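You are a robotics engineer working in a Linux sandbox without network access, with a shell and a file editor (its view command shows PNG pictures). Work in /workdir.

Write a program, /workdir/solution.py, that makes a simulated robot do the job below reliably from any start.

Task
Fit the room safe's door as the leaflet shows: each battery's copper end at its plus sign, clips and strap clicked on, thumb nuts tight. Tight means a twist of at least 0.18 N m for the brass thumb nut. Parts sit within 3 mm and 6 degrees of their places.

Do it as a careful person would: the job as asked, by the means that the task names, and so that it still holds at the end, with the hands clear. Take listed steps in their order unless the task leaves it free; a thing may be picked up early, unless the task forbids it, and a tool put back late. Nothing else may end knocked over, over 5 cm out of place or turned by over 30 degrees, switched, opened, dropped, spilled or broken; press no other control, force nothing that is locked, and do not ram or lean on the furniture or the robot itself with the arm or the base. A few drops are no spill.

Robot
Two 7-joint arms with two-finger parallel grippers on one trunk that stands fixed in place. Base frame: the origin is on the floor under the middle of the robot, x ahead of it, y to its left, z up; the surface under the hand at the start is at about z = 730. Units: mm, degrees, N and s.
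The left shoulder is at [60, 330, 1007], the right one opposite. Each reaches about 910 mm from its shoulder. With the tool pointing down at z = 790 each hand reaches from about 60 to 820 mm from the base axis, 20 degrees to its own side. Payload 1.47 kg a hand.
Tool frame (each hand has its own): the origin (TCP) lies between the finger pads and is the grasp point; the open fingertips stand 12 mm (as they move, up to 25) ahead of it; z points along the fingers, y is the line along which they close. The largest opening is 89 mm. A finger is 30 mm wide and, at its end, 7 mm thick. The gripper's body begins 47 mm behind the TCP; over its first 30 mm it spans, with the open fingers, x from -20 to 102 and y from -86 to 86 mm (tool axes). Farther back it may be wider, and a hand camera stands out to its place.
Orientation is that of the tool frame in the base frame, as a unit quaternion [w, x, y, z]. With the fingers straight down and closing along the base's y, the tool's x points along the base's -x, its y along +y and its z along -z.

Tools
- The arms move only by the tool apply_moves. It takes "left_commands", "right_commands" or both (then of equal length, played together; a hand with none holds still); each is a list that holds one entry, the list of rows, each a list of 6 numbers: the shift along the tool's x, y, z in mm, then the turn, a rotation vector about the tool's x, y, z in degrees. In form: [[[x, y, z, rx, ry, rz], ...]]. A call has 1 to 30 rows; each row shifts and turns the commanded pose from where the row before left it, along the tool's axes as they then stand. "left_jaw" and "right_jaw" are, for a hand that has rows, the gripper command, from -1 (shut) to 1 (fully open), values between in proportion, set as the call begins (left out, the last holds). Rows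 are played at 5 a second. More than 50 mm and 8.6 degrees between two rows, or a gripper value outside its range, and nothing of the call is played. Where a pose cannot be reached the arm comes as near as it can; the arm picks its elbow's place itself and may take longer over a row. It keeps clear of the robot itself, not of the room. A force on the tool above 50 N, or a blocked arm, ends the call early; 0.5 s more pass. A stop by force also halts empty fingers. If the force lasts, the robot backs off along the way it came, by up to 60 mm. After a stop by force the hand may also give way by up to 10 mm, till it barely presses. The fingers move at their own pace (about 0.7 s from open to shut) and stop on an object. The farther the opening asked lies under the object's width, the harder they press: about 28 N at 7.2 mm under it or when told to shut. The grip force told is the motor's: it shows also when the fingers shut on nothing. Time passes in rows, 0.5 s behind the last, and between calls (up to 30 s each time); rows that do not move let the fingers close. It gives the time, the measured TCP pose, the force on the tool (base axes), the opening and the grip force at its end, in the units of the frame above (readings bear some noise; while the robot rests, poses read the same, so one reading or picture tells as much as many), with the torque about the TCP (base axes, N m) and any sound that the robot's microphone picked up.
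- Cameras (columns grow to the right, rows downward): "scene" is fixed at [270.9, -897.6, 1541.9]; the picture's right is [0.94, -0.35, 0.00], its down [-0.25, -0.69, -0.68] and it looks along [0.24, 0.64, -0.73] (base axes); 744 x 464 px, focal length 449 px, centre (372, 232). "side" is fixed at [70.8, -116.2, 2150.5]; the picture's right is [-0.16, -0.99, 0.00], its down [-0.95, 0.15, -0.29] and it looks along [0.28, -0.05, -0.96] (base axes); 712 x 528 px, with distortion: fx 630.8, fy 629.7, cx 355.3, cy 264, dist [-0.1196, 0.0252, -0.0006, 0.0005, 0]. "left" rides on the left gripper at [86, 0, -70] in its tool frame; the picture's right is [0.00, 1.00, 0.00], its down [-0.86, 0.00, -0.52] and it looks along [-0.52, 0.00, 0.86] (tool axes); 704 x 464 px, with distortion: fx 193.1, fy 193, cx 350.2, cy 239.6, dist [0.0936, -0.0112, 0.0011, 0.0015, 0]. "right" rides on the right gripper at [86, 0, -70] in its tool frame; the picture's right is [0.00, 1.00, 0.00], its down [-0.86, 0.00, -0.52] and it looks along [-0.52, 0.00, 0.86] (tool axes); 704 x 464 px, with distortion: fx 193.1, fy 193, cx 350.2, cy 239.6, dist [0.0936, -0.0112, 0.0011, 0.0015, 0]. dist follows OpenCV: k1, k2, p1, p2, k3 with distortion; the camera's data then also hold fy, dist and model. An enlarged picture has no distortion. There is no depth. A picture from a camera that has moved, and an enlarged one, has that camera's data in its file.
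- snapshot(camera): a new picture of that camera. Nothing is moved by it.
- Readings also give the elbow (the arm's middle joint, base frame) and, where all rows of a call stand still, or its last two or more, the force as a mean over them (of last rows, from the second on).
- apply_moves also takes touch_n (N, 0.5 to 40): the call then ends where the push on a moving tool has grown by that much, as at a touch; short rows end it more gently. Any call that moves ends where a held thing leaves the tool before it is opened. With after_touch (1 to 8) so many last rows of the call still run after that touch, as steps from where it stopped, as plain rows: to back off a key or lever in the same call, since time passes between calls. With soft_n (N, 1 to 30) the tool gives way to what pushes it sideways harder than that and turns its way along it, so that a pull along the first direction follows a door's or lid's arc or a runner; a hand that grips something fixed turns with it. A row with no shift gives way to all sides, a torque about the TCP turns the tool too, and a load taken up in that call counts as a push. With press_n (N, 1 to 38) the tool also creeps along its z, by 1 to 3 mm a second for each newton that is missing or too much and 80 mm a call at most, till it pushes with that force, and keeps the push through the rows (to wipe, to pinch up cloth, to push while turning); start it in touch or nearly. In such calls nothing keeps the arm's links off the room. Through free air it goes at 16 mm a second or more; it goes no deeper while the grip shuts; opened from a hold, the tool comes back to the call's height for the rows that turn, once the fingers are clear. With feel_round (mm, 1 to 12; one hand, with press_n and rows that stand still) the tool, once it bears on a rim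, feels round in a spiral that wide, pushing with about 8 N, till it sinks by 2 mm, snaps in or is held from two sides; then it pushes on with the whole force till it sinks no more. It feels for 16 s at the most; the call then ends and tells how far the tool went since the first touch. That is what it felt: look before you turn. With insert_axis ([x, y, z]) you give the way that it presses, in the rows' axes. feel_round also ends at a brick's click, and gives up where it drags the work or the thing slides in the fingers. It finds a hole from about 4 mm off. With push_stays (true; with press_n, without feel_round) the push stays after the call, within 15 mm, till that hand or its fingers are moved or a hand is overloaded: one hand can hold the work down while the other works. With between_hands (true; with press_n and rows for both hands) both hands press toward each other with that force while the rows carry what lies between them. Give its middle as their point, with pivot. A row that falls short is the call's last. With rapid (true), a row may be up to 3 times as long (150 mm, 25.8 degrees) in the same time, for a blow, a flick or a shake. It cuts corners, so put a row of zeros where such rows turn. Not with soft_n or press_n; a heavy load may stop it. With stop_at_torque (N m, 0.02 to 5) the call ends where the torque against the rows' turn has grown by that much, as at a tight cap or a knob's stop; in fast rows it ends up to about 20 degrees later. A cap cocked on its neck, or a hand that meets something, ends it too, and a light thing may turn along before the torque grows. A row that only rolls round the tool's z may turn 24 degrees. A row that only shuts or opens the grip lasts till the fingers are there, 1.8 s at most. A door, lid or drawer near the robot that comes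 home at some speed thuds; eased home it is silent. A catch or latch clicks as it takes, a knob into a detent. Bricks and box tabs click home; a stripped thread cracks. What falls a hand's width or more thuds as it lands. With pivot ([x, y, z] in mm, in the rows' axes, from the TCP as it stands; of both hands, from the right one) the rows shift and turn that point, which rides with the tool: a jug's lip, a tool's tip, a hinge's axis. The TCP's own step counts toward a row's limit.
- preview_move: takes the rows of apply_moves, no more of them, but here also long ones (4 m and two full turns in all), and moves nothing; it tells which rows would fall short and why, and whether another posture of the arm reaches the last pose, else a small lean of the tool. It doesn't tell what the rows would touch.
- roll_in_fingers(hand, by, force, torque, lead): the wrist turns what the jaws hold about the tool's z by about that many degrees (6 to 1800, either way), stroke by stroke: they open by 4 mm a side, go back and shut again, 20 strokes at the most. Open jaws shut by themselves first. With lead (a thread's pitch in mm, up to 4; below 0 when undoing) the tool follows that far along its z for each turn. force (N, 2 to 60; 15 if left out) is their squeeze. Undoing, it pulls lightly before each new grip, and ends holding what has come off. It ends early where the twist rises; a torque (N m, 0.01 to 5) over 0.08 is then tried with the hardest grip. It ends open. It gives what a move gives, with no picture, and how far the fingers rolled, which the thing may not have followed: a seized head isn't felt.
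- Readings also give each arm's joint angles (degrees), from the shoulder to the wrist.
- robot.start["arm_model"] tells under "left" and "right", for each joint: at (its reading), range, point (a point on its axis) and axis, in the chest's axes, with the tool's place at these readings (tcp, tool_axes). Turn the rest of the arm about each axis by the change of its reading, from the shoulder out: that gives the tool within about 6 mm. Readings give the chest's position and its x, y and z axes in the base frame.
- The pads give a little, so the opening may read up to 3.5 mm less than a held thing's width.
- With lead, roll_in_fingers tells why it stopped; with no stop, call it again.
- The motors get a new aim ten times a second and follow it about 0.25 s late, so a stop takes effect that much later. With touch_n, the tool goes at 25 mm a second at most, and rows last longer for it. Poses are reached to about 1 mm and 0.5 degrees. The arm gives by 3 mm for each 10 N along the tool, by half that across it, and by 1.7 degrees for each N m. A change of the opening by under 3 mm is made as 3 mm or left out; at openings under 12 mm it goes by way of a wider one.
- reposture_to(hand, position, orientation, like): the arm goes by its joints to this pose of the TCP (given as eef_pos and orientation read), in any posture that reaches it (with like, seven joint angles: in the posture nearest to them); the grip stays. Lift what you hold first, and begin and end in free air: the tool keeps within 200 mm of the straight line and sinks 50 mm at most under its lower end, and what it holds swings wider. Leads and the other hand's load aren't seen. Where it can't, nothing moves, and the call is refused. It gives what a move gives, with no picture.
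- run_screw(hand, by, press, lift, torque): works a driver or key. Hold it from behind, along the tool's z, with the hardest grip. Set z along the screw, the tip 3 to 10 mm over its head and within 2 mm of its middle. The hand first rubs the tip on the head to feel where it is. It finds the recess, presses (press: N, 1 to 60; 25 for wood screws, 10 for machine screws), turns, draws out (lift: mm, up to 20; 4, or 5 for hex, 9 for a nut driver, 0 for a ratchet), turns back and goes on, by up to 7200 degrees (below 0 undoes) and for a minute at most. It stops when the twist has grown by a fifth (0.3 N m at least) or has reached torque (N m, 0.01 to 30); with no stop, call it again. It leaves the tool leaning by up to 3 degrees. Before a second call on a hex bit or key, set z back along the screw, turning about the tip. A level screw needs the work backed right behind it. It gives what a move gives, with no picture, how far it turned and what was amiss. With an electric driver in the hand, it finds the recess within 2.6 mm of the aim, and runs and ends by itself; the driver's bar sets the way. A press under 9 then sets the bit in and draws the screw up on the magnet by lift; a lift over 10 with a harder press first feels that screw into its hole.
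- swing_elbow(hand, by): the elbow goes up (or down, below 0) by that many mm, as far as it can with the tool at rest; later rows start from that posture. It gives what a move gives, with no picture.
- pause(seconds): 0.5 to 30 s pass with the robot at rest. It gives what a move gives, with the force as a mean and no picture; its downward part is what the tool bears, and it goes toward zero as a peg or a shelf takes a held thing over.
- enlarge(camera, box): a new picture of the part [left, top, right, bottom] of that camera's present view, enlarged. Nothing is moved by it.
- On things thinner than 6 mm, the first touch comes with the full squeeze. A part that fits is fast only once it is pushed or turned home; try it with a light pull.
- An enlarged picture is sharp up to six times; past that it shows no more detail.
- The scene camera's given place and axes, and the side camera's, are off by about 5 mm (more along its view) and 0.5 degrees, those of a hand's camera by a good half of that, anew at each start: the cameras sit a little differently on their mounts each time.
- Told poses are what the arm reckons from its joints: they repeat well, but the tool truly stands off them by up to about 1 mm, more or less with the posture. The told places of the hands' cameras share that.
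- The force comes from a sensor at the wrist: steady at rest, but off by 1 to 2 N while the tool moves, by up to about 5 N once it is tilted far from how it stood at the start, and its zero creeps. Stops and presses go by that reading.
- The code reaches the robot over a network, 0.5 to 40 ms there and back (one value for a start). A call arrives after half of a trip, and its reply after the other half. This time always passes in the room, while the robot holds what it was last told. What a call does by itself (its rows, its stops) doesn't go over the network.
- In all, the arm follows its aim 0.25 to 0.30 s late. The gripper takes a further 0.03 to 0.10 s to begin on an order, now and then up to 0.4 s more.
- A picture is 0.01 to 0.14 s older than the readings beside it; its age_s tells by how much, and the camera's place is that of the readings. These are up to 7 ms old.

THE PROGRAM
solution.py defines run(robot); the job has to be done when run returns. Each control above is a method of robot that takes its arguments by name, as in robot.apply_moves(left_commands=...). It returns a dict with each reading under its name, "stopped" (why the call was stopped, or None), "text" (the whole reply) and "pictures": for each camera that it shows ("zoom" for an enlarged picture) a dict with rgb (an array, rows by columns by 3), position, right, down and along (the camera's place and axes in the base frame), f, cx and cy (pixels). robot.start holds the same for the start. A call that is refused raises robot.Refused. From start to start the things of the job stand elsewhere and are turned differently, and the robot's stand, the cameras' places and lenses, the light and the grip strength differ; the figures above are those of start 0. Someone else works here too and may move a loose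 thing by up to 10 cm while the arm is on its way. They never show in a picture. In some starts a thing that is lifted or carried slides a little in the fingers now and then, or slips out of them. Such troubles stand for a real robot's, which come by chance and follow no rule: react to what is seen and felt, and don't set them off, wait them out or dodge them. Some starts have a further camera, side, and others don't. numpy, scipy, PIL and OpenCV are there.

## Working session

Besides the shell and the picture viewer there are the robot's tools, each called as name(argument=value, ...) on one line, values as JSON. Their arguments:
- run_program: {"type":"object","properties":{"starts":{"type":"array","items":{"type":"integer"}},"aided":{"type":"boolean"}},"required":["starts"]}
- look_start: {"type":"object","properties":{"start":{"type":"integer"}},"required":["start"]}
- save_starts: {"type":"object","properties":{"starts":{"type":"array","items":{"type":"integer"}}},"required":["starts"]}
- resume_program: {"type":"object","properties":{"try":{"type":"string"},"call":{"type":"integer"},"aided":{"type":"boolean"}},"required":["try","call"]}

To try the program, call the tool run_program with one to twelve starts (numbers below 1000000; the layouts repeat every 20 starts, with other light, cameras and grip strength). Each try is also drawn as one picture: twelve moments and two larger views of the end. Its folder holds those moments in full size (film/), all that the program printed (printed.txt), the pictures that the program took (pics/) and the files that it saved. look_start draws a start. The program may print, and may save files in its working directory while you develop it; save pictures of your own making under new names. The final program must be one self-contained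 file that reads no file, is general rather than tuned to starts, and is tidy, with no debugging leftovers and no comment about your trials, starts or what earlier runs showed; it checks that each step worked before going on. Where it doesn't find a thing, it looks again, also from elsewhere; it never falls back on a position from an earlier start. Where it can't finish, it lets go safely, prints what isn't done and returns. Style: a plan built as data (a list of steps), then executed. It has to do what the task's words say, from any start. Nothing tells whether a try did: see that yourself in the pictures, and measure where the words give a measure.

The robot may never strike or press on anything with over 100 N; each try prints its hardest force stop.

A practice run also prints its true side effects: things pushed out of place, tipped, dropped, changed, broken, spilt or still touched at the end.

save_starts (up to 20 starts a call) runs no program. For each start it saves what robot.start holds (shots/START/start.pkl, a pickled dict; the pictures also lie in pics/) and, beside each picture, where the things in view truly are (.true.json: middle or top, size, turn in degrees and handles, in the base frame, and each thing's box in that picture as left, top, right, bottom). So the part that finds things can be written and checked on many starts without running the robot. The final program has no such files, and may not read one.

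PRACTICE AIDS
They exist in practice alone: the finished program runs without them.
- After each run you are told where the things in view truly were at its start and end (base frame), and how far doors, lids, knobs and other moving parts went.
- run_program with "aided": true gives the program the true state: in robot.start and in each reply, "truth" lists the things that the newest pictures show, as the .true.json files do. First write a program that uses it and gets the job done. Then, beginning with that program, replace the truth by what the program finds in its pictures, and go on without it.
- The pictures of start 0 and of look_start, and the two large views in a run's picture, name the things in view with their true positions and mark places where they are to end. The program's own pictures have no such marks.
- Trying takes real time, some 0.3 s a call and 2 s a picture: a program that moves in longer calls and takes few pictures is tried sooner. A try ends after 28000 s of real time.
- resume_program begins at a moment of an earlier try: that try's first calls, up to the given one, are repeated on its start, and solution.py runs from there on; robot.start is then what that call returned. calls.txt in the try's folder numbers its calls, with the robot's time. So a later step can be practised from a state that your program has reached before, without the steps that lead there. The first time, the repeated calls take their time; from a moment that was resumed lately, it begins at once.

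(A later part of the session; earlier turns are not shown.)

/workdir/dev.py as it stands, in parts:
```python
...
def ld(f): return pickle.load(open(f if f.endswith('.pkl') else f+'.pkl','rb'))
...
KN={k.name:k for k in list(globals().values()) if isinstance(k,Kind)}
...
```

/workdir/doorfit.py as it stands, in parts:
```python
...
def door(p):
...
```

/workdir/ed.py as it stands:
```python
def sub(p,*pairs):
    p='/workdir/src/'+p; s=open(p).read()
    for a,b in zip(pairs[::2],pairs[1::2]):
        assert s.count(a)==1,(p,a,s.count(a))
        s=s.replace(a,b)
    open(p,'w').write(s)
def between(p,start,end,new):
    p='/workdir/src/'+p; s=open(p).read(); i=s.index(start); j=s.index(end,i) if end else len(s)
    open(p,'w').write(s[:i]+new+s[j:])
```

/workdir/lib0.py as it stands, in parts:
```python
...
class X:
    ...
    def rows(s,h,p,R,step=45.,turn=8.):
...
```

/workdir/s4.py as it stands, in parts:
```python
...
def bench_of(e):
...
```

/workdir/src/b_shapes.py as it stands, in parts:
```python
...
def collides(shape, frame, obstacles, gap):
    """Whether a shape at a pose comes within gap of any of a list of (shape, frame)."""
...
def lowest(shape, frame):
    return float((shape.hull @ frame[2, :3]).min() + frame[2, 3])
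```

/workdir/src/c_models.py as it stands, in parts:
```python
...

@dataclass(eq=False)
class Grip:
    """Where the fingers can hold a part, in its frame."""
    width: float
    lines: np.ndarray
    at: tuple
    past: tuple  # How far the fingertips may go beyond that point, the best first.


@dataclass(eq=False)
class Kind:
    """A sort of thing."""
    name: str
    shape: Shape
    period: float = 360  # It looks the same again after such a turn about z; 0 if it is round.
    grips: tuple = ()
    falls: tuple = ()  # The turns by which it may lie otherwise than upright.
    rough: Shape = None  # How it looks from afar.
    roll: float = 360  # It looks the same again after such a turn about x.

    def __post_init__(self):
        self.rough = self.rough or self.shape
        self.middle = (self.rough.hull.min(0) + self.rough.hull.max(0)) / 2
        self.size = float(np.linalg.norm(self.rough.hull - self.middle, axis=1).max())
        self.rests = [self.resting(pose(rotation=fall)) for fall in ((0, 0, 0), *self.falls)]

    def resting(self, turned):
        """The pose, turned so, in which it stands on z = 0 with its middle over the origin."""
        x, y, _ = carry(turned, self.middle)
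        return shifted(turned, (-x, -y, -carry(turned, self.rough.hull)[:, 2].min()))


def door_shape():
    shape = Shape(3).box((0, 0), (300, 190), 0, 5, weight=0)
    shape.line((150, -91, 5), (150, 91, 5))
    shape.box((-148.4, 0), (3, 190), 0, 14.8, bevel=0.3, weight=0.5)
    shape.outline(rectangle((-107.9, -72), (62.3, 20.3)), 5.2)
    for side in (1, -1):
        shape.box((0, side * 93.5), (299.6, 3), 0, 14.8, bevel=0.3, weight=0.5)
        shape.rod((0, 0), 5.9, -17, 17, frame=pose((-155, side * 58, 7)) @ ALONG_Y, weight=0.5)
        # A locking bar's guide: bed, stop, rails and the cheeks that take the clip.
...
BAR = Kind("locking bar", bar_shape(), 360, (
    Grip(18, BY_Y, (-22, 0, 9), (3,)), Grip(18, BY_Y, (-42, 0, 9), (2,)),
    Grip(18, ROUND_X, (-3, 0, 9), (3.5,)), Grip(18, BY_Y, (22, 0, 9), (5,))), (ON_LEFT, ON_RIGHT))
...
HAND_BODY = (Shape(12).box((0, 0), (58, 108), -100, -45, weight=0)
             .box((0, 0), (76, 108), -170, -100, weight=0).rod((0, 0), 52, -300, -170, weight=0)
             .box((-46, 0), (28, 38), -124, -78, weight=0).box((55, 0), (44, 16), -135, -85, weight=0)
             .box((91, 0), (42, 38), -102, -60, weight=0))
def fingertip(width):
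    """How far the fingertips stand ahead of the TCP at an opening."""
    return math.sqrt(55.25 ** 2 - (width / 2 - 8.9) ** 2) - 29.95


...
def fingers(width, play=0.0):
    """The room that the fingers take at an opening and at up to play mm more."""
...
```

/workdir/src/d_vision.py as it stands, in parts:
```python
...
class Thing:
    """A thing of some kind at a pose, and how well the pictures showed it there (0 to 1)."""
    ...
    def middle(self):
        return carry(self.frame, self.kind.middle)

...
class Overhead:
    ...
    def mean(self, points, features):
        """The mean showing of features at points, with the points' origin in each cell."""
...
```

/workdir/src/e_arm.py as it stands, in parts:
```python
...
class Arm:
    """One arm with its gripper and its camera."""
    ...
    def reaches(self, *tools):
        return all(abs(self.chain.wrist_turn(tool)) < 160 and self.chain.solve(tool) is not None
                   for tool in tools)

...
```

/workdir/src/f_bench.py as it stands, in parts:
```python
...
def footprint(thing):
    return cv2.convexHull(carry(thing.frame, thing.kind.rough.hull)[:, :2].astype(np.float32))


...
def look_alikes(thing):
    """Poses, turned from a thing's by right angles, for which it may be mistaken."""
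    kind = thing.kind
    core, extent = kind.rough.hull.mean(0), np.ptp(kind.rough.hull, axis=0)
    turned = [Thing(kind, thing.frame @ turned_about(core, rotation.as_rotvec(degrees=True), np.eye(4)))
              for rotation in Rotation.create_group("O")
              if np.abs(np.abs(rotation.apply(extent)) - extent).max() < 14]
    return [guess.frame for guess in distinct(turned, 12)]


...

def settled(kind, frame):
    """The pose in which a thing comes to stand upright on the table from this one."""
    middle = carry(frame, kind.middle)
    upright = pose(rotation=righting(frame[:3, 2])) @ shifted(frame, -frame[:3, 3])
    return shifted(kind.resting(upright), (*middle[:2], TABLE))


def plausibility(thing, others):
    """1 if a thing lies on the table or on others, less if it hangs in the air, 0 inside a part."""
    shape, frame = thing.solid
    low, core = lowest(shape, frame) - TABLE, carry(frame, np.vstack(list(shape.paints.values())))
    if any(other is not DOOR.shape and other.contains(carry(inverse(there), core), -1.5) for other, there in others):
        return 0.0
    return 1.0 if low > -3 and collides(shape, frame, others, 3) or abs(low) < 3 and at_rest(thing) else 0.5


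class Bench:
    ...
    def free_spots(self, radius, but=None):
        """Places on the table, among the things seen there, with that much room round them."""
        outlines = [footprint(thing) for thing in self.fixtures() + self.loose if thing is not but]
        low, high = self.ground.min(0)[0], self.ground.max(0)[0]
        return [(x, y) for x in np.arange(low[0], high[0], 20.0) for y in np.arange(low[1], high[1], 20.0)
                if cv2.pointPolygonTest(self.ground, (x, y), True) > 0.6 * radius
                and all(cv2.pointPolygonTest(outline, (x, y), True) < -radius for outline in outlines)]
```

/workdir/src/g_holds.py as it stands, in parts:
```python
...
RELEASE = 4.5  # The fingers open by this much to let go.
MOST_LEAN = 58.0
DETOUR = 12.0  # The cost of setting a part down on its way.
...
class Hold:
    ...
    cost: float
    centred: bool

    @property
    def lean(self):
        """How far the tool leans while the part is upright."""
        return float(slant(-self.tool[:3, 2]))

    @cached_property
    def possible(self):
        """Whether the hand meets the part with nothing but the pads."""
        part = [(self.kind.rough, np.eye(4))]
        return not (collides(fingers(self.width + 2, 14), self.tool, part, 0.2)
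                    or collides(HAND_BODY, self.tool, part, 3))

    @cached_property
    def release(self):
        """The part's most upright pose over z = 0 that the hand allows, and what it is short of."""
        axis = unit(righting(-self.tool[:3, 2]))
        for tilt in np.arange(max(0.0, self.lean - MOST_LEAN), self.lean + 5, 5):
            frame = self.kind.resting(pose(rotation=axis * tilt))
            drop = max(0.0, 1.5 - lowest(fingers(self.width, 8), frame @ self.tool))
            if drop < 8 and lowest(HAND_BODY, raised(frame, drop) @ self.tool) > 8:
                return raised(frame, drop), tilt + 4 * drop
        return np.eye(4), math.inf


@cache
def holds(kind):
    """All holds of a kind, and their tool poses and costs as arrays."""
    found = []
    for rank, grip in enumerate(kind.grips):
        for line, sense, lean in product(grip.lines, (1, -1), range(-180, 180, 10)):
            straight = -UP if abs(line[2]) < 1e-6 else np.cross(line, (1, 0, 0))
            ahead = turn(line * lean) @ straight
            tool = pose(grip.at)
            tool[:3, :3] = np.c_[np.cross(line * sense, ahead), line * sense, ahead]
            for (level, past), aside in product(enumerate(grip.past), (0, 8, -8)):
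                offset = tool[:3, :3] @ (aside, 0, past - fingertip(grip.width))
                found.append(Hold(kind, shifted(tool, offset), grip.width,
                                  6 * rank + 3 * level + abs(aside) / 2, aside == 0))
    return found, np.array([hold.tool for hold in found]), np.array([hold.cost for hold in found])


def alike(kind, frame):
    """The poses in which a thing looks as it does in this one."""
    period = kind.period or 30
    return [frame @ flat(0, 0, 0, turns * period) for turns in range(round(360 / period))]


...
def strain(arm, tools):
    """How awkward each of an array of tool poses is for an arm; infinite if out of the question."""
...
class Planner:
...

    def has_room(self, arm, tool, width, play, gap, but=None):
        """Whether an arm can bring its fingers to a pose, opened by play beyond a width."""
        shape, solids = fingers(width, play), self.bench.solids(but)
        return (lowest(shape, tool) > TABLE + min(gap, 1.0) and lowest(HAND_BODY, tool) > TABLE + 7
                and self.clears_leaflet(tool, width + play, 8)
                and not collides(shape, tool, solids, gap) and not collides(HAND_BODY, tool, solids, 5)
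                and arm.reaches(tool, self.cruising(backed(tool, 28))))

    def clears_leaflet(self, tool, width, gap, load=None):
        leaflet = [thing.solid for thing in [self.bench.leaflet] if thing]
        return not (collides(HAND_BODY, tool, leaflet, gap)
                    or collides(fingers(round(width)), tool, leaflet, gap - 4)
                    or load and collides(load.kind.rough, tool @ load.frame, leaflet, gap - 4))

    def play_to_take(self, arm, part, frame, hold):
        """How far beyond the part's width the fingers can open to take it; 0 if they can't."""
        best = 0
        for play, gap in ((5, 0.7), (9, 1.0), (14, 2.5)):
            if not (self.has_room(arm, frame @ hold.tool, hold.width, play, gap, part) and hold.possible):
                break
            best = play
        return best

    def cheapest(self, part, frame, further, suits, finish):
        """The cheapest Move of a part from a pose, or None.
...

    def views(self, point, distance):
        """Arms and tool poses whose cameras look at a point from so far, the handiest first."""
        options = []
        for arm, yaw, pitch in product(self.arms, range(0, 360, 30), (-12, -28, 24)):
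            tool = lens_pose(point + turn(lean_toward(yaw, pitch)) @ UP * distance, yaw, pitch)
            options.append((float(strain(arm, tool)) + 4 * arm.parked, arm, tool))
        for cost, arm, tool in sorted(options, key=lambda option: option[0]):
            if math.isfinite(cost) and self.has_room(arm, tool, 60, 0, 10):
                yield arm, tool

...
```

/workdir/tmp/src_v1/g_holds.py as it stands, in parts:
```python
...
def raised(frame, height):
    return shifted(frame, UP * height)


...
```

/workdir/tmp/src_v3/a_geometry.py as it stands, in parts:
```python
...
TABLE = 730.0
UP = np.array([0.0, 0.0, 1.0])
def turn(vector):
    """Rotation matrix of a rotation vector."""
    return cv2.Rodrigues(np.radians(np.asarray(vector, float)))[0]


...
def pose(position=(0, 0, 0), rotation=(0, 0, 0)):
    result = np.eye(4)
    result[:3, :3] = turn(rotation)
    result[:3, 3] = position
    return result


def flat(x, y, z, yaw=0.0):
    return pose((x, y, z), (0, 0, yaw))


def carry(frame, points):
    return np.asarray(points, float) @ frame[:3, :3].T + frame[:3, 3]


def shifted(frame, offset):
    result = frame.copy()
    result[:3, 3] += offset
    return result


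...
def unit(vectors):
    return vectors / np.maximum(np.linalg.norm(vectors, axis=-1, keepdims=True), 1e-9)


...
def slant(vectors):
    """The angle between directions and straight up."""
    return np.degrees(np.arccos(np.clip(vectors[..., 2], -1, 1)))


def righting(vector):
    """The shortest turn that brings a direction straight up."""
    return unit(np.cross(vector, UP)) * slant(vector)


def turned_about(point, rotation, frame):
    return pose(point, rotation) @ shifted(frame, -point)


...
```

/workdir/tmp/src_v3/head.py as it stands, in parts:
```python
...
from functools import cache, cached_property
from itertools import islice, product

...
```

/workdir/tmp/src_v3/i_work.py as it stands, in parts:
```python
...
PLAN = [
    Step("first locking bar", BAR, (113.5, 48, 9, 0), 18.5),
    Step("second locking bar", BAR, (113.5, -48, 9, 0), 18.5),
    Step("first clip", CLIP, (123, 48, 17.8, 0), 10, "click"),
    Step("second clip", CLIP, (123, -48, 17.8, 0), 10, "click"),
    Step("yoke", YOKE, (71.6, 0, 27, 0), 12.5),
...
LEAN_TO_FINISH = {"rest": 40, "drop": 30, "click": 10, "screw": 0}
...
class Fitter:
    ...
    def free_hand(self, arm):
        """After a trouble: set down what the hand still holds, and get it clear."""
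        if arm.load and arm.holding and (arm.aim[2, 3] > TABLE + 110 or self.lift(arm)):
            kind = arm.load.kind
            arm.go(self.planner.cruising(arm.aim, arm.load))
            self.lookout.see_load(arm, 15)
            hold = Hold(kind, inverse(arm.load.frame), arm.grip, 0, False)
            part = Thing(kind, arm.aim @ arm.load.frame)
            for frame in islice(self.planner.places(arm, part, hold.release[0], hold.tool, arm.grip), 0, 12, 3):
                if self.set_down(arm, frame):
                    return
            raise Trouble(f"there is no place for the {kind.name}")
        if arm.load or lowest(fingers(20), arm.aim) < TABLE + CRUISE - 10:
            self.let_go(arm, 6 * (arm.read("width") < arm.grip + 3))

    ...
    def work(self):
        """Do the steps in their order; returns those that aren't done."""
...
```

View /workdir/tmp/m.png

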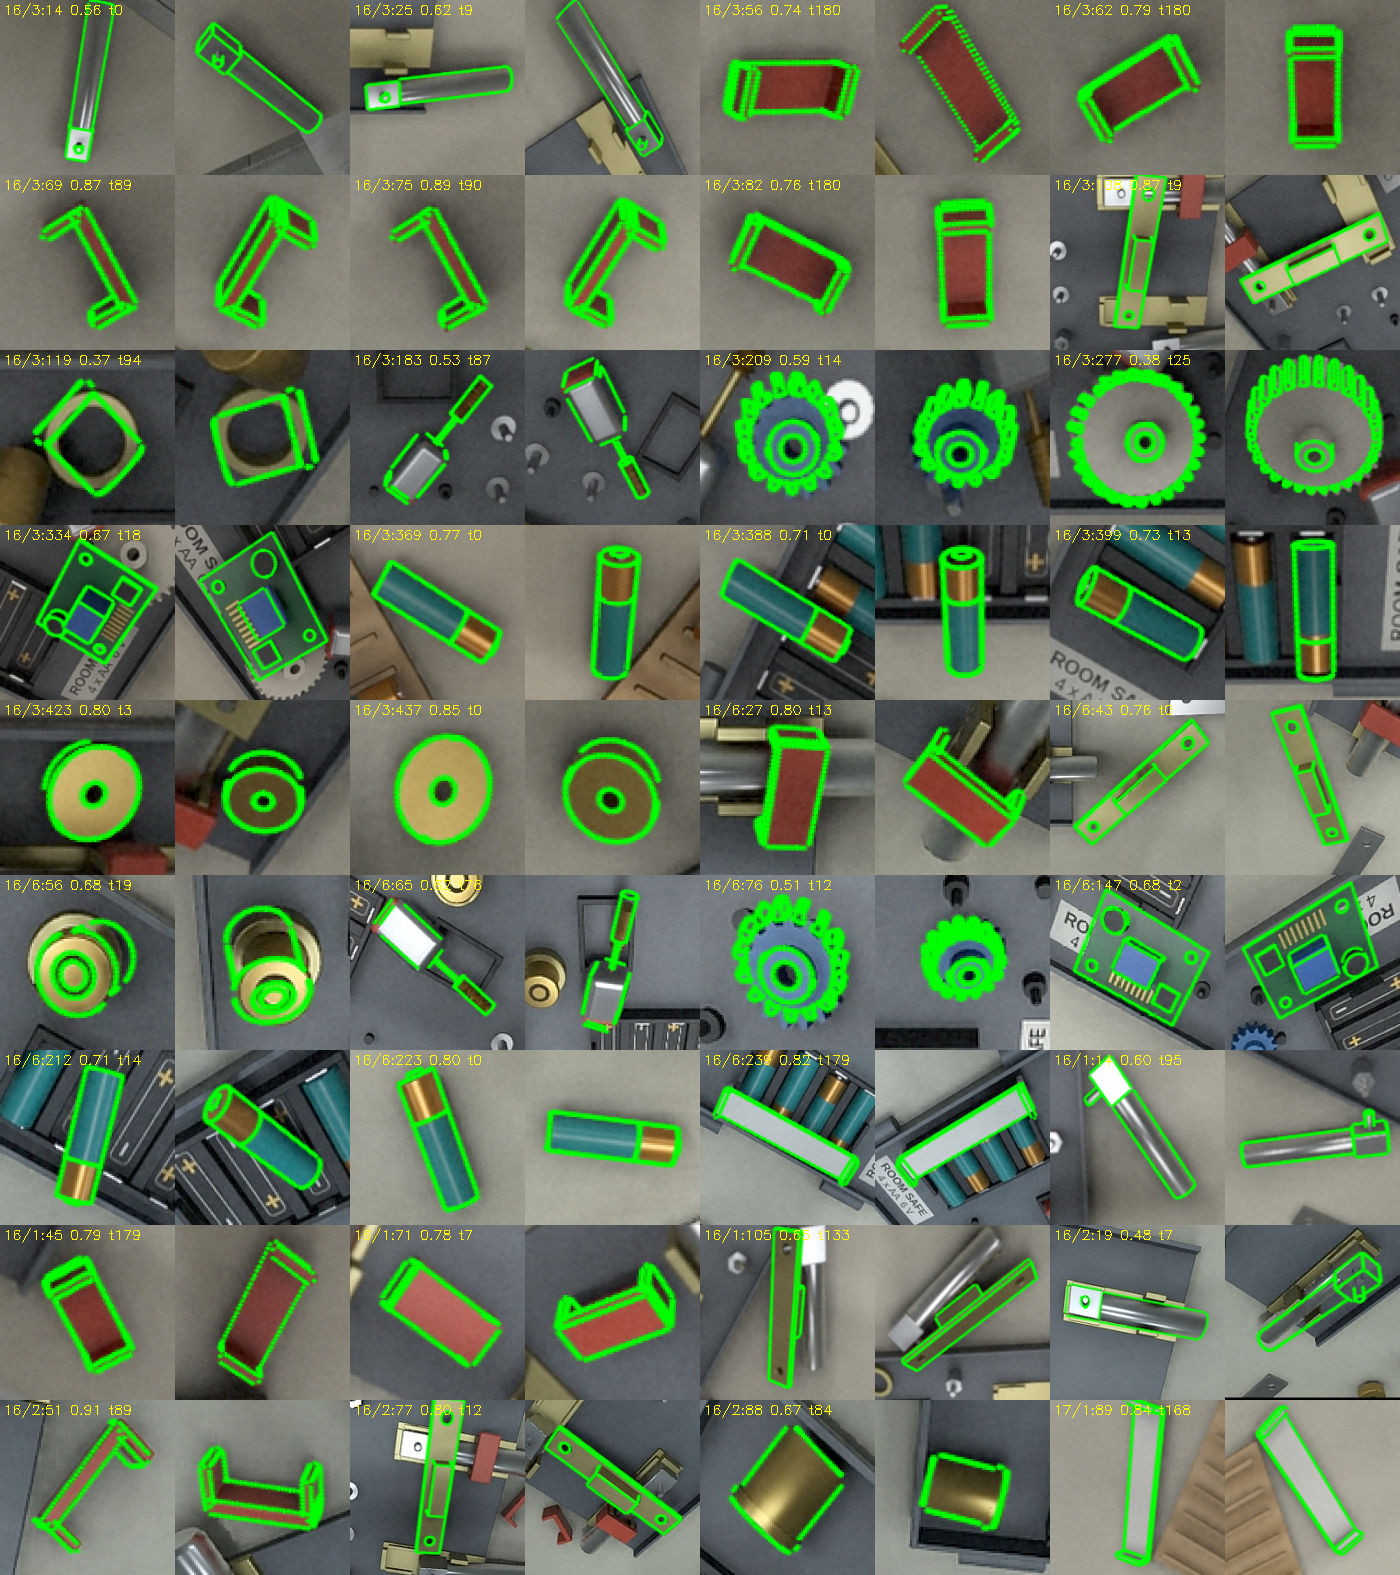

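```bash
cd /workdir && export OMP_NUM_THREADS=1; cp -r src tmp/src_v4; cat t7.py; python - <<'E'
from ed import *
sub('head.py','from itertools import islice, product','from heapq import heapify, heappop, heappush\nfrom itertools import islice, product')
# ---- kinds: centre of mass and toppling
sub('c_models.py','''        self.size = float(''','''        self.core = self.rough.hull.mean(0)
        self.size = float(''','''        return shifted(turned, (-x, -y, -carry(turned, self.rough.hull)[:, 2].min()))
''','''        return shifted(turned, (-x, -y, -carry(turned, self.rough.hull)[:, 2].min()))

    @cache
    def topples(self, *up):
        """The direction in its frame that comes to be on top when it is let go with this one up."""
        up, levers = unit(np.array(up)), self.core - self.rough.hull
        for step in [0.05] * 40 + [0.01] * 10:
            tries = unit(up + step * (np.array(list(product((0, 1, -1), repeat=3)))))
            up = tries[(tries @ levers.T).max(1).argmin()]
        return up
''')
between('f_bench.py','def settled(','def plausibility','''def settled(kind, frame, up=UP):
    """The pose in which a thing comes to lie on the table from this one, with some direction up."""
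    hull = carry(frame, kind.rough.hull)
    foot = hull[hull[:, 2] < hull[:, 2].min() + 0.5].mean(0)
    frame = turned_about(foot, righting(frame[:3, :3] @ up), frame)
    return raised(frame, TABLE - lowest(kind.rough, frame))


''')
sub('f_bench.py','''    core, extent = kind.rough.hull.mean(0), np.ptp(kind.rough.hull, axis=0)
    turned = [Thing(kind, thing.frame @ turned_about(core, rotation''','''    extent = np.ptp(kind.rough.hull, axis=0)
    turned = [Thing(kind, thing.frame @ turned_about(kind.core, rotation''')
between('g_holds.py','    @cached_property\n    def release','@cache\ndef holds','''    @cached_property
    def release(self):
        """The best way to leave the part on the table."""
        kind, axis = self.kind, unit(righting(-self.tool[:3, 2]))
        best = Release(np.eye(4), UP, math.inf)
        for tilt in np.arange(max(0.0, self.lean - MOST_LEAN), self.lean + 5, 2.5):
            frame = kind.resting(pose(rotation=axis * tilt))
            drop = max(0.0, 1.5 - lowest(fingers(self.width, 8), frame @ self.tool))
            if tilt < best.cost and drop < 10 and lowest(HAND_BODY, raised(frame, drop) @ self.tool) > 8:
                up, *nearly = (kind.topples(*turn(axis * (tilt + off))[2].round(2)) for off in (0, -10, 10))
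                fall = np.linalg.norm(righting(frame[:3, :3] @ up))
                cost = 1.5 * (slant(up) + max(map(slant, nearly))) + fall + 6 * drop
                best = Release(raised(frame, drop), up, cost) if cost < best.cost else best
        return best


''')
sub('g_holds.py','''@dataclass(eq=False)
class Hold:''','''@dataclass(eq=False)
class Release:
    """The pose over z = 0 in which a part is let go, and the direction in it that then ends up."""
    frame: np.ndarray
    up: np.ndarray
    cost: float


@dataclass(eq=False)
class Hold:''')
between('g_holds.py','@dataclass(eq=False)\nclass Move:','    def has_room','''@dataclass(eq=False)
class Move:
    """A plan to take a part, with the fingers opened by play beyond it, to a pose."""
    cost: float
    arm: Arm
    part: Thing
    hold: Hold
    play: float = 0.0
    goal: np.ndarray = None
    to_seat: bool = False
    checked: int = 0

    def __lt__(self, other):
        return self.cost < other.cost


class Planner:
    """Chooses how to hold parts and which ways to go, clear of what is on the table."""

    def __init__(self, bench, arms):
        self.bench, self.arms = bench, arms
        self.failed = []  # Holds that haven't worked for the part in work.

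''')
between('g_holds.py','    def play_to_take(','    def views(','''    def cheapest(self, part, frame, further, checks):
        """The cheapest Move of a part from a pose, or None.

        further(arm) bounds from below what each hold costs after the pick. Each check fills in
        some of a move and tells what that adds to its cost; it is asked only where it matters.
        """
        def take(move):
            for play, gap in ((5, 0.7), (9, 1.0), (14, 2.5)):
                if not (self.has_room(move.arm, frame @ move.hold.tool, move.hold.width, play, gap, part)
                        and move.hold.possible):
                    break
                move.play = play
            return (14 - move.play) / 2 if move.play else math.inf

        all_holds, tools, own_costs = holds(part.kind)
        failures = sum(np.abs(tools - hold.tool)[:, :3, 1:3].max((1, 2)) < 0.3
                       for hold in self.failed if hold.kind is part.kind)
        checks, moves = [checks[0], take, *checks[1:]], []
        for arm in self.arms:
            costs = own_costs + 5 * failures ** 2 + strain(arm, frame @ tools) + further(arm)
            moves += [Move(costs[i], arm, part, all_holds[i]) for i in np.flatnonzero(np.isfinite(costs))]
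        heapify(moves)
        while moves and moves[0].checked < len(checks):
            move = heappop(moves)
            move.cost += checks[move.checked](move)
            move.checked += 1
            if math.isfinite(move.cost):
                heappush(moves, move)
        return moves[0] if moves else None

    def direct(self, part, seat, most_lean):
        """A function that gives the best Move of a part from any pose to its seat, or None."""
        seats, tools = np.array(alike(part.kind, seat)), holds(part.kind)[1]

        @cache
        def further(arm):
            placing = 2 * strain(arm, seats[:, None] @ tools).min(0)
            return np.where(slant(-tools[:, :3, 2]) > most_lean + 0.1, np.inf, placing)

        @cache
        def best_seat(arm, hold):
            costs = strain(arm, seats @ hold.tool)
            for i in np.argsort(costs)[:np.isfinite(costs).sum() * (hold.centred or most_lean > 0)]:
                if self.has_room(arm, seats[i] @ hold.tool, hold.width, RELEASE, 0.3, part):
                    return seats[i], 2 * (costs[i] - costs.min())
            return None, math.inf

        def put_in(move):
            move.to_seat, (move.goal, cost) = True, best_seat(move.arm, move.hold)
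            return cost

        return lambda frame: self.cheapest(part, frame, further, [put_in])

    def ferry(self, part, direct):
        """The best Move that sets a part down so that it can then be fitted or righted; or None."""
        lean, tries = slant(-holds(part.kind)[1][:, :3, 2]), iter(range(120))

        def further(_):
            return np.minimum(lean, MOST_LEAN) / 2 + np.maximum(lean - MOST_LEAN, 0)

        def let_go(move, most_tilt=math.inf):
            release = move.hold.release
            return release.cost - max(move.hold.lean - MOST_LEAN, 0) if slant(release.up) < most_tilt else math.inf

        def put_down(move):
            tilt = slant(move.hold.release.up)
            for (move.goal, landed), _, _ in zip(self.places(move.arm, part, move.hold), range(20), tries):
                follows = direct(landed) if tilt < 10 else self.cheapest(
                    part, landed, further, [lambda second: let_go(second, tilt - 30)])
                if follows:
                    return DETOUR + follows.cost
            return math.inf

        return self.cheapest(part, part.frame, further, [let_go, put_down])

    def choose(self, parts, seat, most_lean):
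        """The best next Move toward having one of some parts in a seat, or None."""
        directs = {part: self.direct(part, seat, most_lean) for part in parts}
        moves = [move for part in parts if (move := directs[part](part.frame))]
        if all(move.cost > 2 * DETOUR for move in moves):
            moves += [move for part in parts if (move := self.ferry(part, directs[part]))]
        return min(moves, default=None)

    def places(self, arm, part, hold):
        """Free poses in which to let a held part go, handy ones first, each with how it lands."""
        kind, release = part.kind, hold.release
        spots = self.bench.free_spots(min(kind.size + 15, 35), part)
        frames = np.array([flat(x, y, TABLE, yaw) @ release.frame for x, y in spots for yaw in range(0, 360, 45)])
        stretch = np.linalg.norm(frames[:, :2, 3] - self.arms[-1].chain.shoulder[:2], axis=1)
        costs = (strain(arm, frames @ hold.tool) + np.maximum(stretch - 600, 0) / 8
                 + np.linalg.norm(frames[:, :3, 3] - part.middle, axis=1) / 40)
        solids, tried = self.bench.solids(part), Counter()
        for i in np.argsort(costs)[:np.isfinite(costs).sum()]:
            patch, tool = tuple(frames[i, :2, 3] // 60), frames[i] @ hold.tool
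            if tried[patch] < 2 and self.clears_leaflet(tool, hold.width, 30):
                poses = frames[i], settled(kind, frames[i], release.up)
                if (not any(collides(kind.rough, frame, solids, 15) for frame in poses)
                        and self.has_room(arm, tool, hold.width, 10, 5, part)):
                    tried[patch] += 1
                    yield poses

''')
sub('i_work.py','''            for frame in islice(self.planner.places(arm, part, hold.release[0], hold.tool, arm.grip), 0, 12, 3):''','''            for frame, _ in islice(self.planner.places(arm, part, hold), 0, 12, 3):''')
E
cat > t10.py <<'E'
from s4 import *
from multiprocessing import Pool
class R:
    def __init__(s,n): s.start=ld(f'shots/{n}/start.pkl')
def setup(run,n):
    L=ld(run+'/log.pkl'); e=[e for e in L if e['tag']=='see'][0]; B=bench_of(e)
    for t in B.loose+[B.rack]: B.ground=cv2.convexHull(np.vstack([B.ground,footprint(t)]))
    B.loose.append(Thing(KN[e['kind']],e['frame']))
    A=[Arm(R(n),'left'),Arm(R(n),'right')]
    return B,Planner(B,A)
def chain(a):
    n,name,ri,seed=a; kind=KN[name]; rng=np.random.default_rng(seed)
    B,P=setup(f'runs/017_start{n}',n); step=[s for s in PLAN if s.kind is kind][0]
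    part=[t for t in B.loose if t.kind is kind][0]; home=part.middle
    for _ in range(200):
        part.frame=flat(*(home[:2]+rng.normal(0,25,2)),TABLE,rng.uniform(0,360))@kind.rests[ri]
        if not collides(kind.rough,part.frame,B.solids(part),1): break
    x,y,z,yaw=step.seat; seat=raised(B.door.frame@flat(x,y,z,yaw or 0),step.stand); out='%d %-13s t%3d %s:'%(n,name,part.tilt,part.middle[:2].round()); t0=time.process_time()
    for k in range(5):
        m=P.choose([part],seat,LEAN_TO_FINISH[step.finish])
        if not m: out+=' NO WAY'; break
        tool=part.frame@m.hold.tool
        if m.to_seat: out+=' | seat w%.0f pick%.0f put%.0f'%(m.hold.width,slant(-tool[:3,2]),m.hold.lean); break
        r=m.hold.release; out+=' | w%.0f c%.0f pick%.0f put%.0f tilt%.0f drop%.1f ->%.0f'%(m.hold.width,m.hold.cost,slant(-tool[:3,2]),slant(-(m.goal@m.hold.tool)[:3,2]),slant(m.goal[:3,2]),lowest(kind.rough,m.goal)-TABLE,slant(r.up))
        part.frame=settled(kind,m.goal,r.up)
    return out+'  %.0fs'%(time.process_time()-t0)
if __name__=='__main__':
    names=[k for k in KN if KN[k].grips and (len(sys.argv)<3 or any(w in k for w in sys.argv[2].split(',')))]
    jobs=[(int(n),k,ri,int(n)+ri) for k in names for ri in range(1,len(KN[k].rests)) for n in sys.argv[1].split(',')]
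    with Pool(2) as p:
        for o in p.imap(chain,jobs): print(o,flush=True)
E
time timeout 560 python t10.py 4
```

```text
from dev import *
import time
class R: pass
def make(i,things,fitted=()):
    r=R(); r.start=ld(f'shots/{i%20}/start.pkl'); f=Fitter(r,PLAN); B=f.bench
    for n,F in things:
        t=Thing(KN[n],F)
        if n=='door': B.door=t
        elif n=='leaflet': B.leaflet=t
        else:
            if n=='battery rack': B.rack=t
            else: B.loose.append(t)
            B.ground=cv2.convexHull(np.vstack([B.ground,footprint(t)]))
    for n,F in fitted:
        s=[s for s in PLAN if s.name==n][0]; B.fitted[s]=Thing(s.kind,F)
    f.plus={33:0,11:180,-11:0,-33:180}; return f
def shuffle(f,seed):
    r=np.random.default_rng(seed); B=f.bench; f.plus={k:180*int(r.integers(2)) for k in f.plus}
    for t in B.loose:
        if t.frame[2,3]>733: continue
        for _ in range(200):
            F=flat(*(t.frame[:2,3]+r.uniform(-70,70,2)),730,r.uniform(0,360))
            if not collides(t.kind.rough,F,B.solids(t),10) and max(a.chain.slack(hand_pose(F[:3,3]+UP*30,0)) for a in f.arms)>-30 and F[0,3]>230: t.frame=F; break
if __name__=='__main__':
  Bs=ld('tmp/benches.pkl')
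  for i in map(int,sys.argv[1:]) if sys.argv[1:] else range(20):
    f=make(i,Bs[i%20]); B=f.bench
    if i>=100: shuffle(f,i)
    P=f.planner; out=[]; t0=time.time()
    for a in f.arms: a.aim=a.berth
    def goto(a,T):
        try: w=P.route(a,T); a.aim=T; return '' if len(w)<=3 else '~'
        except Trouble: a.aim=T; return '!ROUTE'
    def do(m):
        r=goto(m.arm,P.cruising(backed(m.part.frame@m.hold.tool,28))); m.arm.aim=m.part.frame@m.hold.tool; m.arm.load=Thing(m.part.kind,inverse(m.hold.tool))
        r+=goto(m.arm,m.goal@m.hold.tool); m.arm.load=None; m.part.frame=m.goal
        return '%s%d/%d/%d%s'%(m.arm.name[0],m.cost,m.hold.lean,m.play,r)
    for s in PLAN:
        seat=raised(B.door.frame@f.seat_of(s),s.stand); parts=sorted((p for p in B.loose if p.kind is s.kind),key=lambda p:apart(p.frame,seat)); txt=s.kind.name.split()[-1]+':'; lean=LEAN_TO_FINISH[s.finish]; t=time.time()
        m=P.choose(parts,seat,lean)
        if not m: out.append(txt+'NOFERRY%s%s'%(parts[0].middle[:2].round(),(inverse(B.leaflet.frame)@parts[0].frame)[:2,3].round())); B.loose.remove(parts[0]); continue
        for _ in range(3):
          if m and not m.to_seat:
            txt+='['+do(m)+'%s]'%(' SHORT%.0f'%m.hold.release[1] if m.hold.release[1] else ''); p=m.part; p.frame=settled(p.kind,p.frame); m=P.choose(parts,seat,lean)
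        if not m or not m.to_seat: out.append(txt+'NODIRECT'); B.loose.remove(p); continue
        txt+=do(m)
        if s.finish=='screw' and not all(P.clears_leaflet(seat@flat(0,0,0,a)@m.hold.tool,40,8) for a in range(0,360,15)): txt+='!SWEEP'
        if time.time()-t>4: txt+='(%.0fs)'%(time.time()-t)
        out.append(txt); B.loose.remove(m.part); m.part.frame=raised(m.goal,-s.stand); B.fitted[s]=m.part
    print(i,'%.0fs'%(time.time()-t0),' '.join(out),flush=True)
4 locking bar   t 90 [ 578. -600.]: | w18 c12 pick0 put0 tilt90 drop0.0 ->90 | w18 c12 pick0 put0 tilt90 drop0.0 ->90 | w18 c12 pick0 put0 tilt90 drop0.0 ->90 | w18 c12 pick0 put0 tilt90 drop0.0 ->90 | w18 c12 pick0 put0 tilt90 drop0.0 ->90  20s
4 locking bar   t 90 [ 625. -523.]: | w18 c12 pick0 put0 tilt90 drop0.0 ->90 | w18 c12 pick0 put0 tilt90 drop0.0 ->90 | w18 c12 pick0 put0 tilt90 drop0.0 ->90 | w18 c12 pick0 put0 tilt90 drop0.0 ->90 | w18 c12 pick0 put0 tilt90 drop0.0 ->90  23s
4 clip          t 90 [ 460. -580.]: | w34 c10 pick20 put58 tilt12 drop0.0 ->0 | seat w34 pick0 put0  1s
4 clip          t180 [ 506. -502.]: | w34 c6 pick20 put43 tilt117 drop0.1 ->90 | w34 c10 pick20 put58 tilt12 drop0.0 ->0 | seat w34 pick0 put0  2s
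4 clip          t 90 [ 480. -539.]: | w15 c6 pick40 put45 tilt5 drop0.0 ->0 | seat w34 pick0 put0  1s
4 yoke          t106 [ 420. -675.]: | w17 c34 pick19 put53 tilt37 drop0.0 ->0 | seat w14 pick0 put0  1s
4 yoke          t180 [ 466. -598.]: | w21 c24 pick50 put56 tilt74 drop0.0 ->0 | seat w14 pick0 put0  2s
4 key barrel    t 87 [422. 202.]: | w22 c7 pick57 put30 tilt0 drop0.0 ->0 | seat w22 pick0 put0  1s
4 key barrel    t180 [468. 280.]: | w20 c9 pick20 put58 tilt102 drop0.0 ->87 | w20 c13 pick40 put32 tilt18 drop0.0 ->0 | seat w22 pick0 put0  41s
4 motor         t 90 [640. 146.]: | w20 c18 pick30 put50 tilt40 drop0.0 ->0 | seat w24 pick0 put0  4s
4 motor         t 90 [687. 223.]: | w20 c18 pick30 put50 tilt40 drop0.0 ->0 | seat w24 pick0 put0  3s
4 small gear    t180 [ 313. -125.]: | w28 c13 pick40 put50 tilt90 drop6.4 ->90 | w28 c13 pick18 put58 tilt22 drop0.0 ->0 | seat w13 pick0 put0  56s
4 small gear    t 90 [359. -47.]: | w28 c13 pick20 put58 tilt12 drop0.0 ->0 | seat w13 pick0 put0  2s
4 large gear    t180 [439.  11.]: | w49 c10 pick40 put53 tilt87 drop0.0 ->90 | w49 c10 pick25 put58 tilt12 drop0.0 ->0 | seat w13 pick0 put0  10s
4 large gear    t 90 [486.  88.]: | w49 c13 pick50 put38 tilt2 drop0.0 ->0 | seat w13 pick0 put0  2s
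4 circuit board t180 [348.  80.]: NO WAY  6s
4 strap         t 90 [547. 204.]: | w4 c30 pick10 put58 tilt32 drop0.0 ->0 | seat w18 pick0 put0  1s
4 strap         t180 [563. 220.]: NO WAY  2s
4 gear bridge   t113 [ 627. -207.]: NO WAY  0s
4 gear bridge   t180 [ 663. -136.]: | w23 c24 pick40 put58 tilt82 drop0.0 ->0 | seat w12 pick0 put0  2s
4 thumb nut     t180 [ 690. -516.]: | w25 c6 pick20 put55 tilt105 drop0.0 ->90 | w25 c10 pick18 put58 tilt22 drop0.0 ->0 | seat w25 pick0 put0  5s
4 thumb nut     t 90 [ 737. -439.]: NO WAY  1s
real	1m40.754s
user	3m8.523s
sys	0m0.320s
```

```bash
cd /workdir && export OMP_NUM_THREADS=1; cat > t11.py <<'E'
from t10 import *
kind=KN[sys.argv[1]]; rest=kind.rests[int(sys.argv[2])]; rows=[]
print('core',kind.core,'rest tilt',slant(rest[:3,2]),'topples to',slant(kind.topples(*rest[2,:3].round(2))))
for h in holds(kind)[0]:
    T=raised(rest,TABLE)@h.tool; l=slant(-T[:3,2])
    if l<=MOST_LEAN and lowest(fingers(h.width,9),T)>TABLE+1 and lowest(HAND_BODY,T)>TABLE+7 and h.possible and T[2,0]>=-1e-6:
        r=h.release; rows.append((r.cost+h.cost+l/2+30*abs(T[2,1]),h.width,h.cost,l,abs(T[2,1]),h.lean,slant(r.frame[:3,2]),lowest(kind.rough,r.frame),slant(r.up),*h.tool[:3,3]+h.tool[:3,2]*fingertip(h.width)))
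print(len(rows)); print('total width cost pick roll lean tilt drop lands tip')
for r in sorted(rows)[:int(sys.argv[3]) if len(sys.argv)>3 else 8]: print(' '.join('%6.1f'%x for x in r))
E
python t11.py "locking bar" 1; python t11.py "circuit board" 1;python t11.py "strap" 2; python t11.py "gear bridge" 1; python t11.py "thumb nut" 2
```

```text
core [-2.83 -0.   10.24] rest tilt 90.0 topples to 90.0
20
total width cost pick roll lean tilt drop lands tip
  72.6   18.0   16.0   40.0    0.0   90.0   32.0   -0.0    3.9    5.4   -2.5    9.0
  73.1   18.0   16.0   40.0    0.0   90.0   32.0    0.0    0.2  -11.4   -2.5    9.0
  77.3   18.0   16.0   50.0    0.0   90.0   32.0    0.0    0.1    4.8   -3.9    9.0
  79.1   18.0   16.0   50.0    0.0   90.0   32.0    0.0    3.2  -10.8   -3.9    9.0
 134.0   18.0   16.0   30.0    0.0   90.0   32.0    2.8    0.3    5.7   -1.0    9.0
 140.0   18.0   16.0   30.0    0.0   90.0   32.0    1.2    0.3  -11.7   -1.0    9.0
 150.6   18.0   16.0   20.0    0.0   90.0   32.0    5.1    2.1  -11.7    0.6    9.0
 175.7   18.0   16.0   20.0    0.0   90.0   32.0    7.4    1.2    5.7    0.6    9.0
core [-0.76  0.63  5.19] rest tilt 180.0 topples to 180.0
32
total width cost pick roll lean tilt drop lands tip
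 552.2   44.0   12.0    0.0    0.0  180.0  179.5    0.0  179.9    0.0    0.0    6.0
 552.2   44.0   12.0    0.0    0.0  180.0  179.5    0.0  179.9    0.0    0.0    6.0
 556.2   44.0   16.0    0.0    0.0  180.0  179.5    0.0  179.9   -8.0    0.0    6.0
 556.2   44.0   16.0    0.0    0.0  180.0  179.5    0.0  179.9   -8.0    0.0    6.0
 556.2   44.0   16.0    0.0    0.0  180.0  179.5    0.0  179.9    8.0    0.0    6.0
 556.2   44.0   16.0    0.0    0.0  180.0  179.5    0.0  179.9    8.0    0.0    6.0
 562.5   44.0   12.0   10.0    0.0  170.0  174.5    0.0  180.0   -0.9    0.0    5.9
 562.5   44.0   12.0   10.0    0.0  170.0  174.5    0.0  180.0    0.9    0.0    5.9
core [0.   0.   9.61] rest tilt 180.0 topples to 180.0
0
total width cost pick roll lean tilt drop lands tip
core [-0.   -0.    5.99] rest tilt 113.0 topples to 112.97272133082866
0
total width cost pick roll lean tilt drop lands tip
core [-0.   -0.    7.14] rest tilt 90.0 topples to 90.0
94
total width cost pick roll lean tilt drop lands tip
  36.4   25.2    4.0    0.0    0.0   90.0   32.0    0.0    0.2    5.0   -0.0   16.5
  38.1   25.2    6.0   50.0    0.0   40.0    5.0    0.3    0.1   -0.6    0.0    9.3
  39.4   25.2    7.0    0.0    0.0   90.0   32.0    0.0    0.2    2.5   -0.0   16.5
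  40.1   25.2    6.0   40.0    0.0   50.0   12.5    0.2    0.0   -0.8    0.0    9.1
  42.4   25.2   10.0    0.0    0.0   90.0   32.0    0.0    0.2   -1.0    0.0   16.5
  43.8   25.2    6.0   30.0    0.0   60.0   22.0    0.0    0.2   -0.9    0.0    9.0
  44.8   25.2   10.0   30.0    0.0   60.0   19.5    0.0    0.0    3.1   -0.0   15.9
  48.3   25.2    3.0   40.0    0.0   50.0   25.0    0.0    0.3    1.9   -0.0    6.9
```

```bash
cd /workdir && export OMP_NUM_THREADS=1; python t11.py "circuit board" 1 40 | tail -22; cat > t.py <<'E'
from t10 import *
B,P=setup('runs/017_start4',4); kind=BAR
part=[t for t in B.loose if t.kind is kind][0]; part.frame=flat(578,-600,730,40)@kind.rests[1]
hs=sorted([h for h in holds(kind)[0] if abs(h.lean-90)<1 and h.cost==16 and abs(h.tool[2,1])>.99],key=lambda h:h.release.cost)[:6]
for h in hs:
  for arm in P.arms[1:]:
    spots=B.free_spots(35,part); frames=np.array([flat(x,y,TABLE,yaw)@h.release.frame for x,y in spots for yaw in range(0,360,45)])
    s=strain(arm,frames@h.tool); ok=np.flatnonzero(np.isfinite(s)); T=(frames@h.tool)
    print(h.release.cost,len(spots),len(ok),slant(-T[0,:3,2]),T[0,2,:3],sum(arm.reaches(t) for t in T[ok[::5]]),len(list(P.places(arm,part,h))),lowest(fingers(18,10),T[0]),lowest(HAND_BODY,T[0]))
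E
python t.py
```

```text
 566.5   44.0   16.0   10.0    0.0  170.0  174.5    0.0  180.0    7.0    0.0    7.3
 566.5   44.0   16.0   10.0    0.0  170.0  174.5    0.0  180.0    8.7    0.0    4.5
 577.5   44.0   12.0   20.0    0.0  160.0  164.5    0.0  180.0   -1.7    0.0    5.7
 577.5   44.0   12.0   20.0    0.0  160.0  164.5    0.0  180.0    1.7    0.0    5.7
 581.5   44.0   16.0   20.0    0.0  160.0  164.5    0.0  180.0   -9.2    0.0    3.0
 581.5   44.0   16.0   20.0    0.0  160.0  164.5    0.0  180.0   -5.8    0.0    8.4
 581.5   44.0   16.0   20.0    0.0  160.0  164.5    0.0  180.0    5.8    0.0    8.4
 581.5   44.0   16.0   20.0    0.0  160.0  164.5    0.0  180.0    9.2    0.0    3.0
 592.4   44.0   12.0   30.0    0.0  150.0  154.5    0.0  179.8   -2.5    0.0    5.3
 592.4   44.0   12.0   30.0    0.0  150.0  154.5    0.0  179.8    2.5    0.0    5.3
 596.4   44.0   16.0   30.0    0.0  150.0  154.5    0.0  179.8   -9.4    0.0    1.3
 596.4   44.0   16.0   30.0    0.0  150.0  154.5    0.0  179.8   -4.4    0.0    9.3
 596.4   44.0   16.0   30.0    0.0  150.0  154.5    0.0  179.8    4.4    0.0    9.3
 596.4   44.0   16.0   30.0    0.0  150.0  154.5    0.0  179.8    9.4    0.0    1.3
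 606.8   44.0   12.0   40.0    0.0  140.0  144.5    0.0  179.8   -3.2    0.0    4.8
 606.8   44.0   12.0   40.0    0.0  140.0  144.5    0.0  179.8    3.2    0.0    4.8
 610.8   44.0   16.0   40.0    0.0  140.0  144.5    0.0  179.8   -9.3    0.0   -0.3
 610.8   44.0   16.0   40.0    0.0  140.0  144.5    0.0  179.8    9.3    0.0   -0.3
 622.2   44.0   12.0   50.0    0.0  130.0  134.5    0.0  179.8    3.8    0.0    4.2
 622.2   44.0   12.0   50.0    0.0  130.0  134.5    0.0  179.8   -3.8    0.0    4.2
 626.2   44.0   16.0   50.0    0.0  130.0  134.5    0.0  179.8    9.0    0.0   -1.9
 626.2   44.0   16.0   50.0    0.0  130.0  134.5    0.0  179.8   -9.0    0.0   -1.9
33.19022915485189 113 0 58.00000000000001 [ 0.    0.85 -0.53] 0 0 738.8393698564632 754.2622770430986
33.19022915485189 113 0 58.00000000000001 [ 0.    0.85 -0.53] 0 0 738.8393698564632 754.2622770430986
33.19022915485189 113 0 58.00000000000001 [-0.   -0.85 -0.53] 0 0 738.8393698564632 754.2622770430986
33.19022915485189 113 0 58.00000000000001 [-0.   -0.85 -0.53] 0 0 738.8393698564632 754.2622770430986
33.92542137666305 113 516 57.99999999999999 [ 0.    0.85 -0.53] 103 34 739.2569616057286 754.679868792364
33.92542137666305 113 520 57.99999999999999 [ 0.    0.85 -0.53] 102 38 739.2569616057286 754.679868792364
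```

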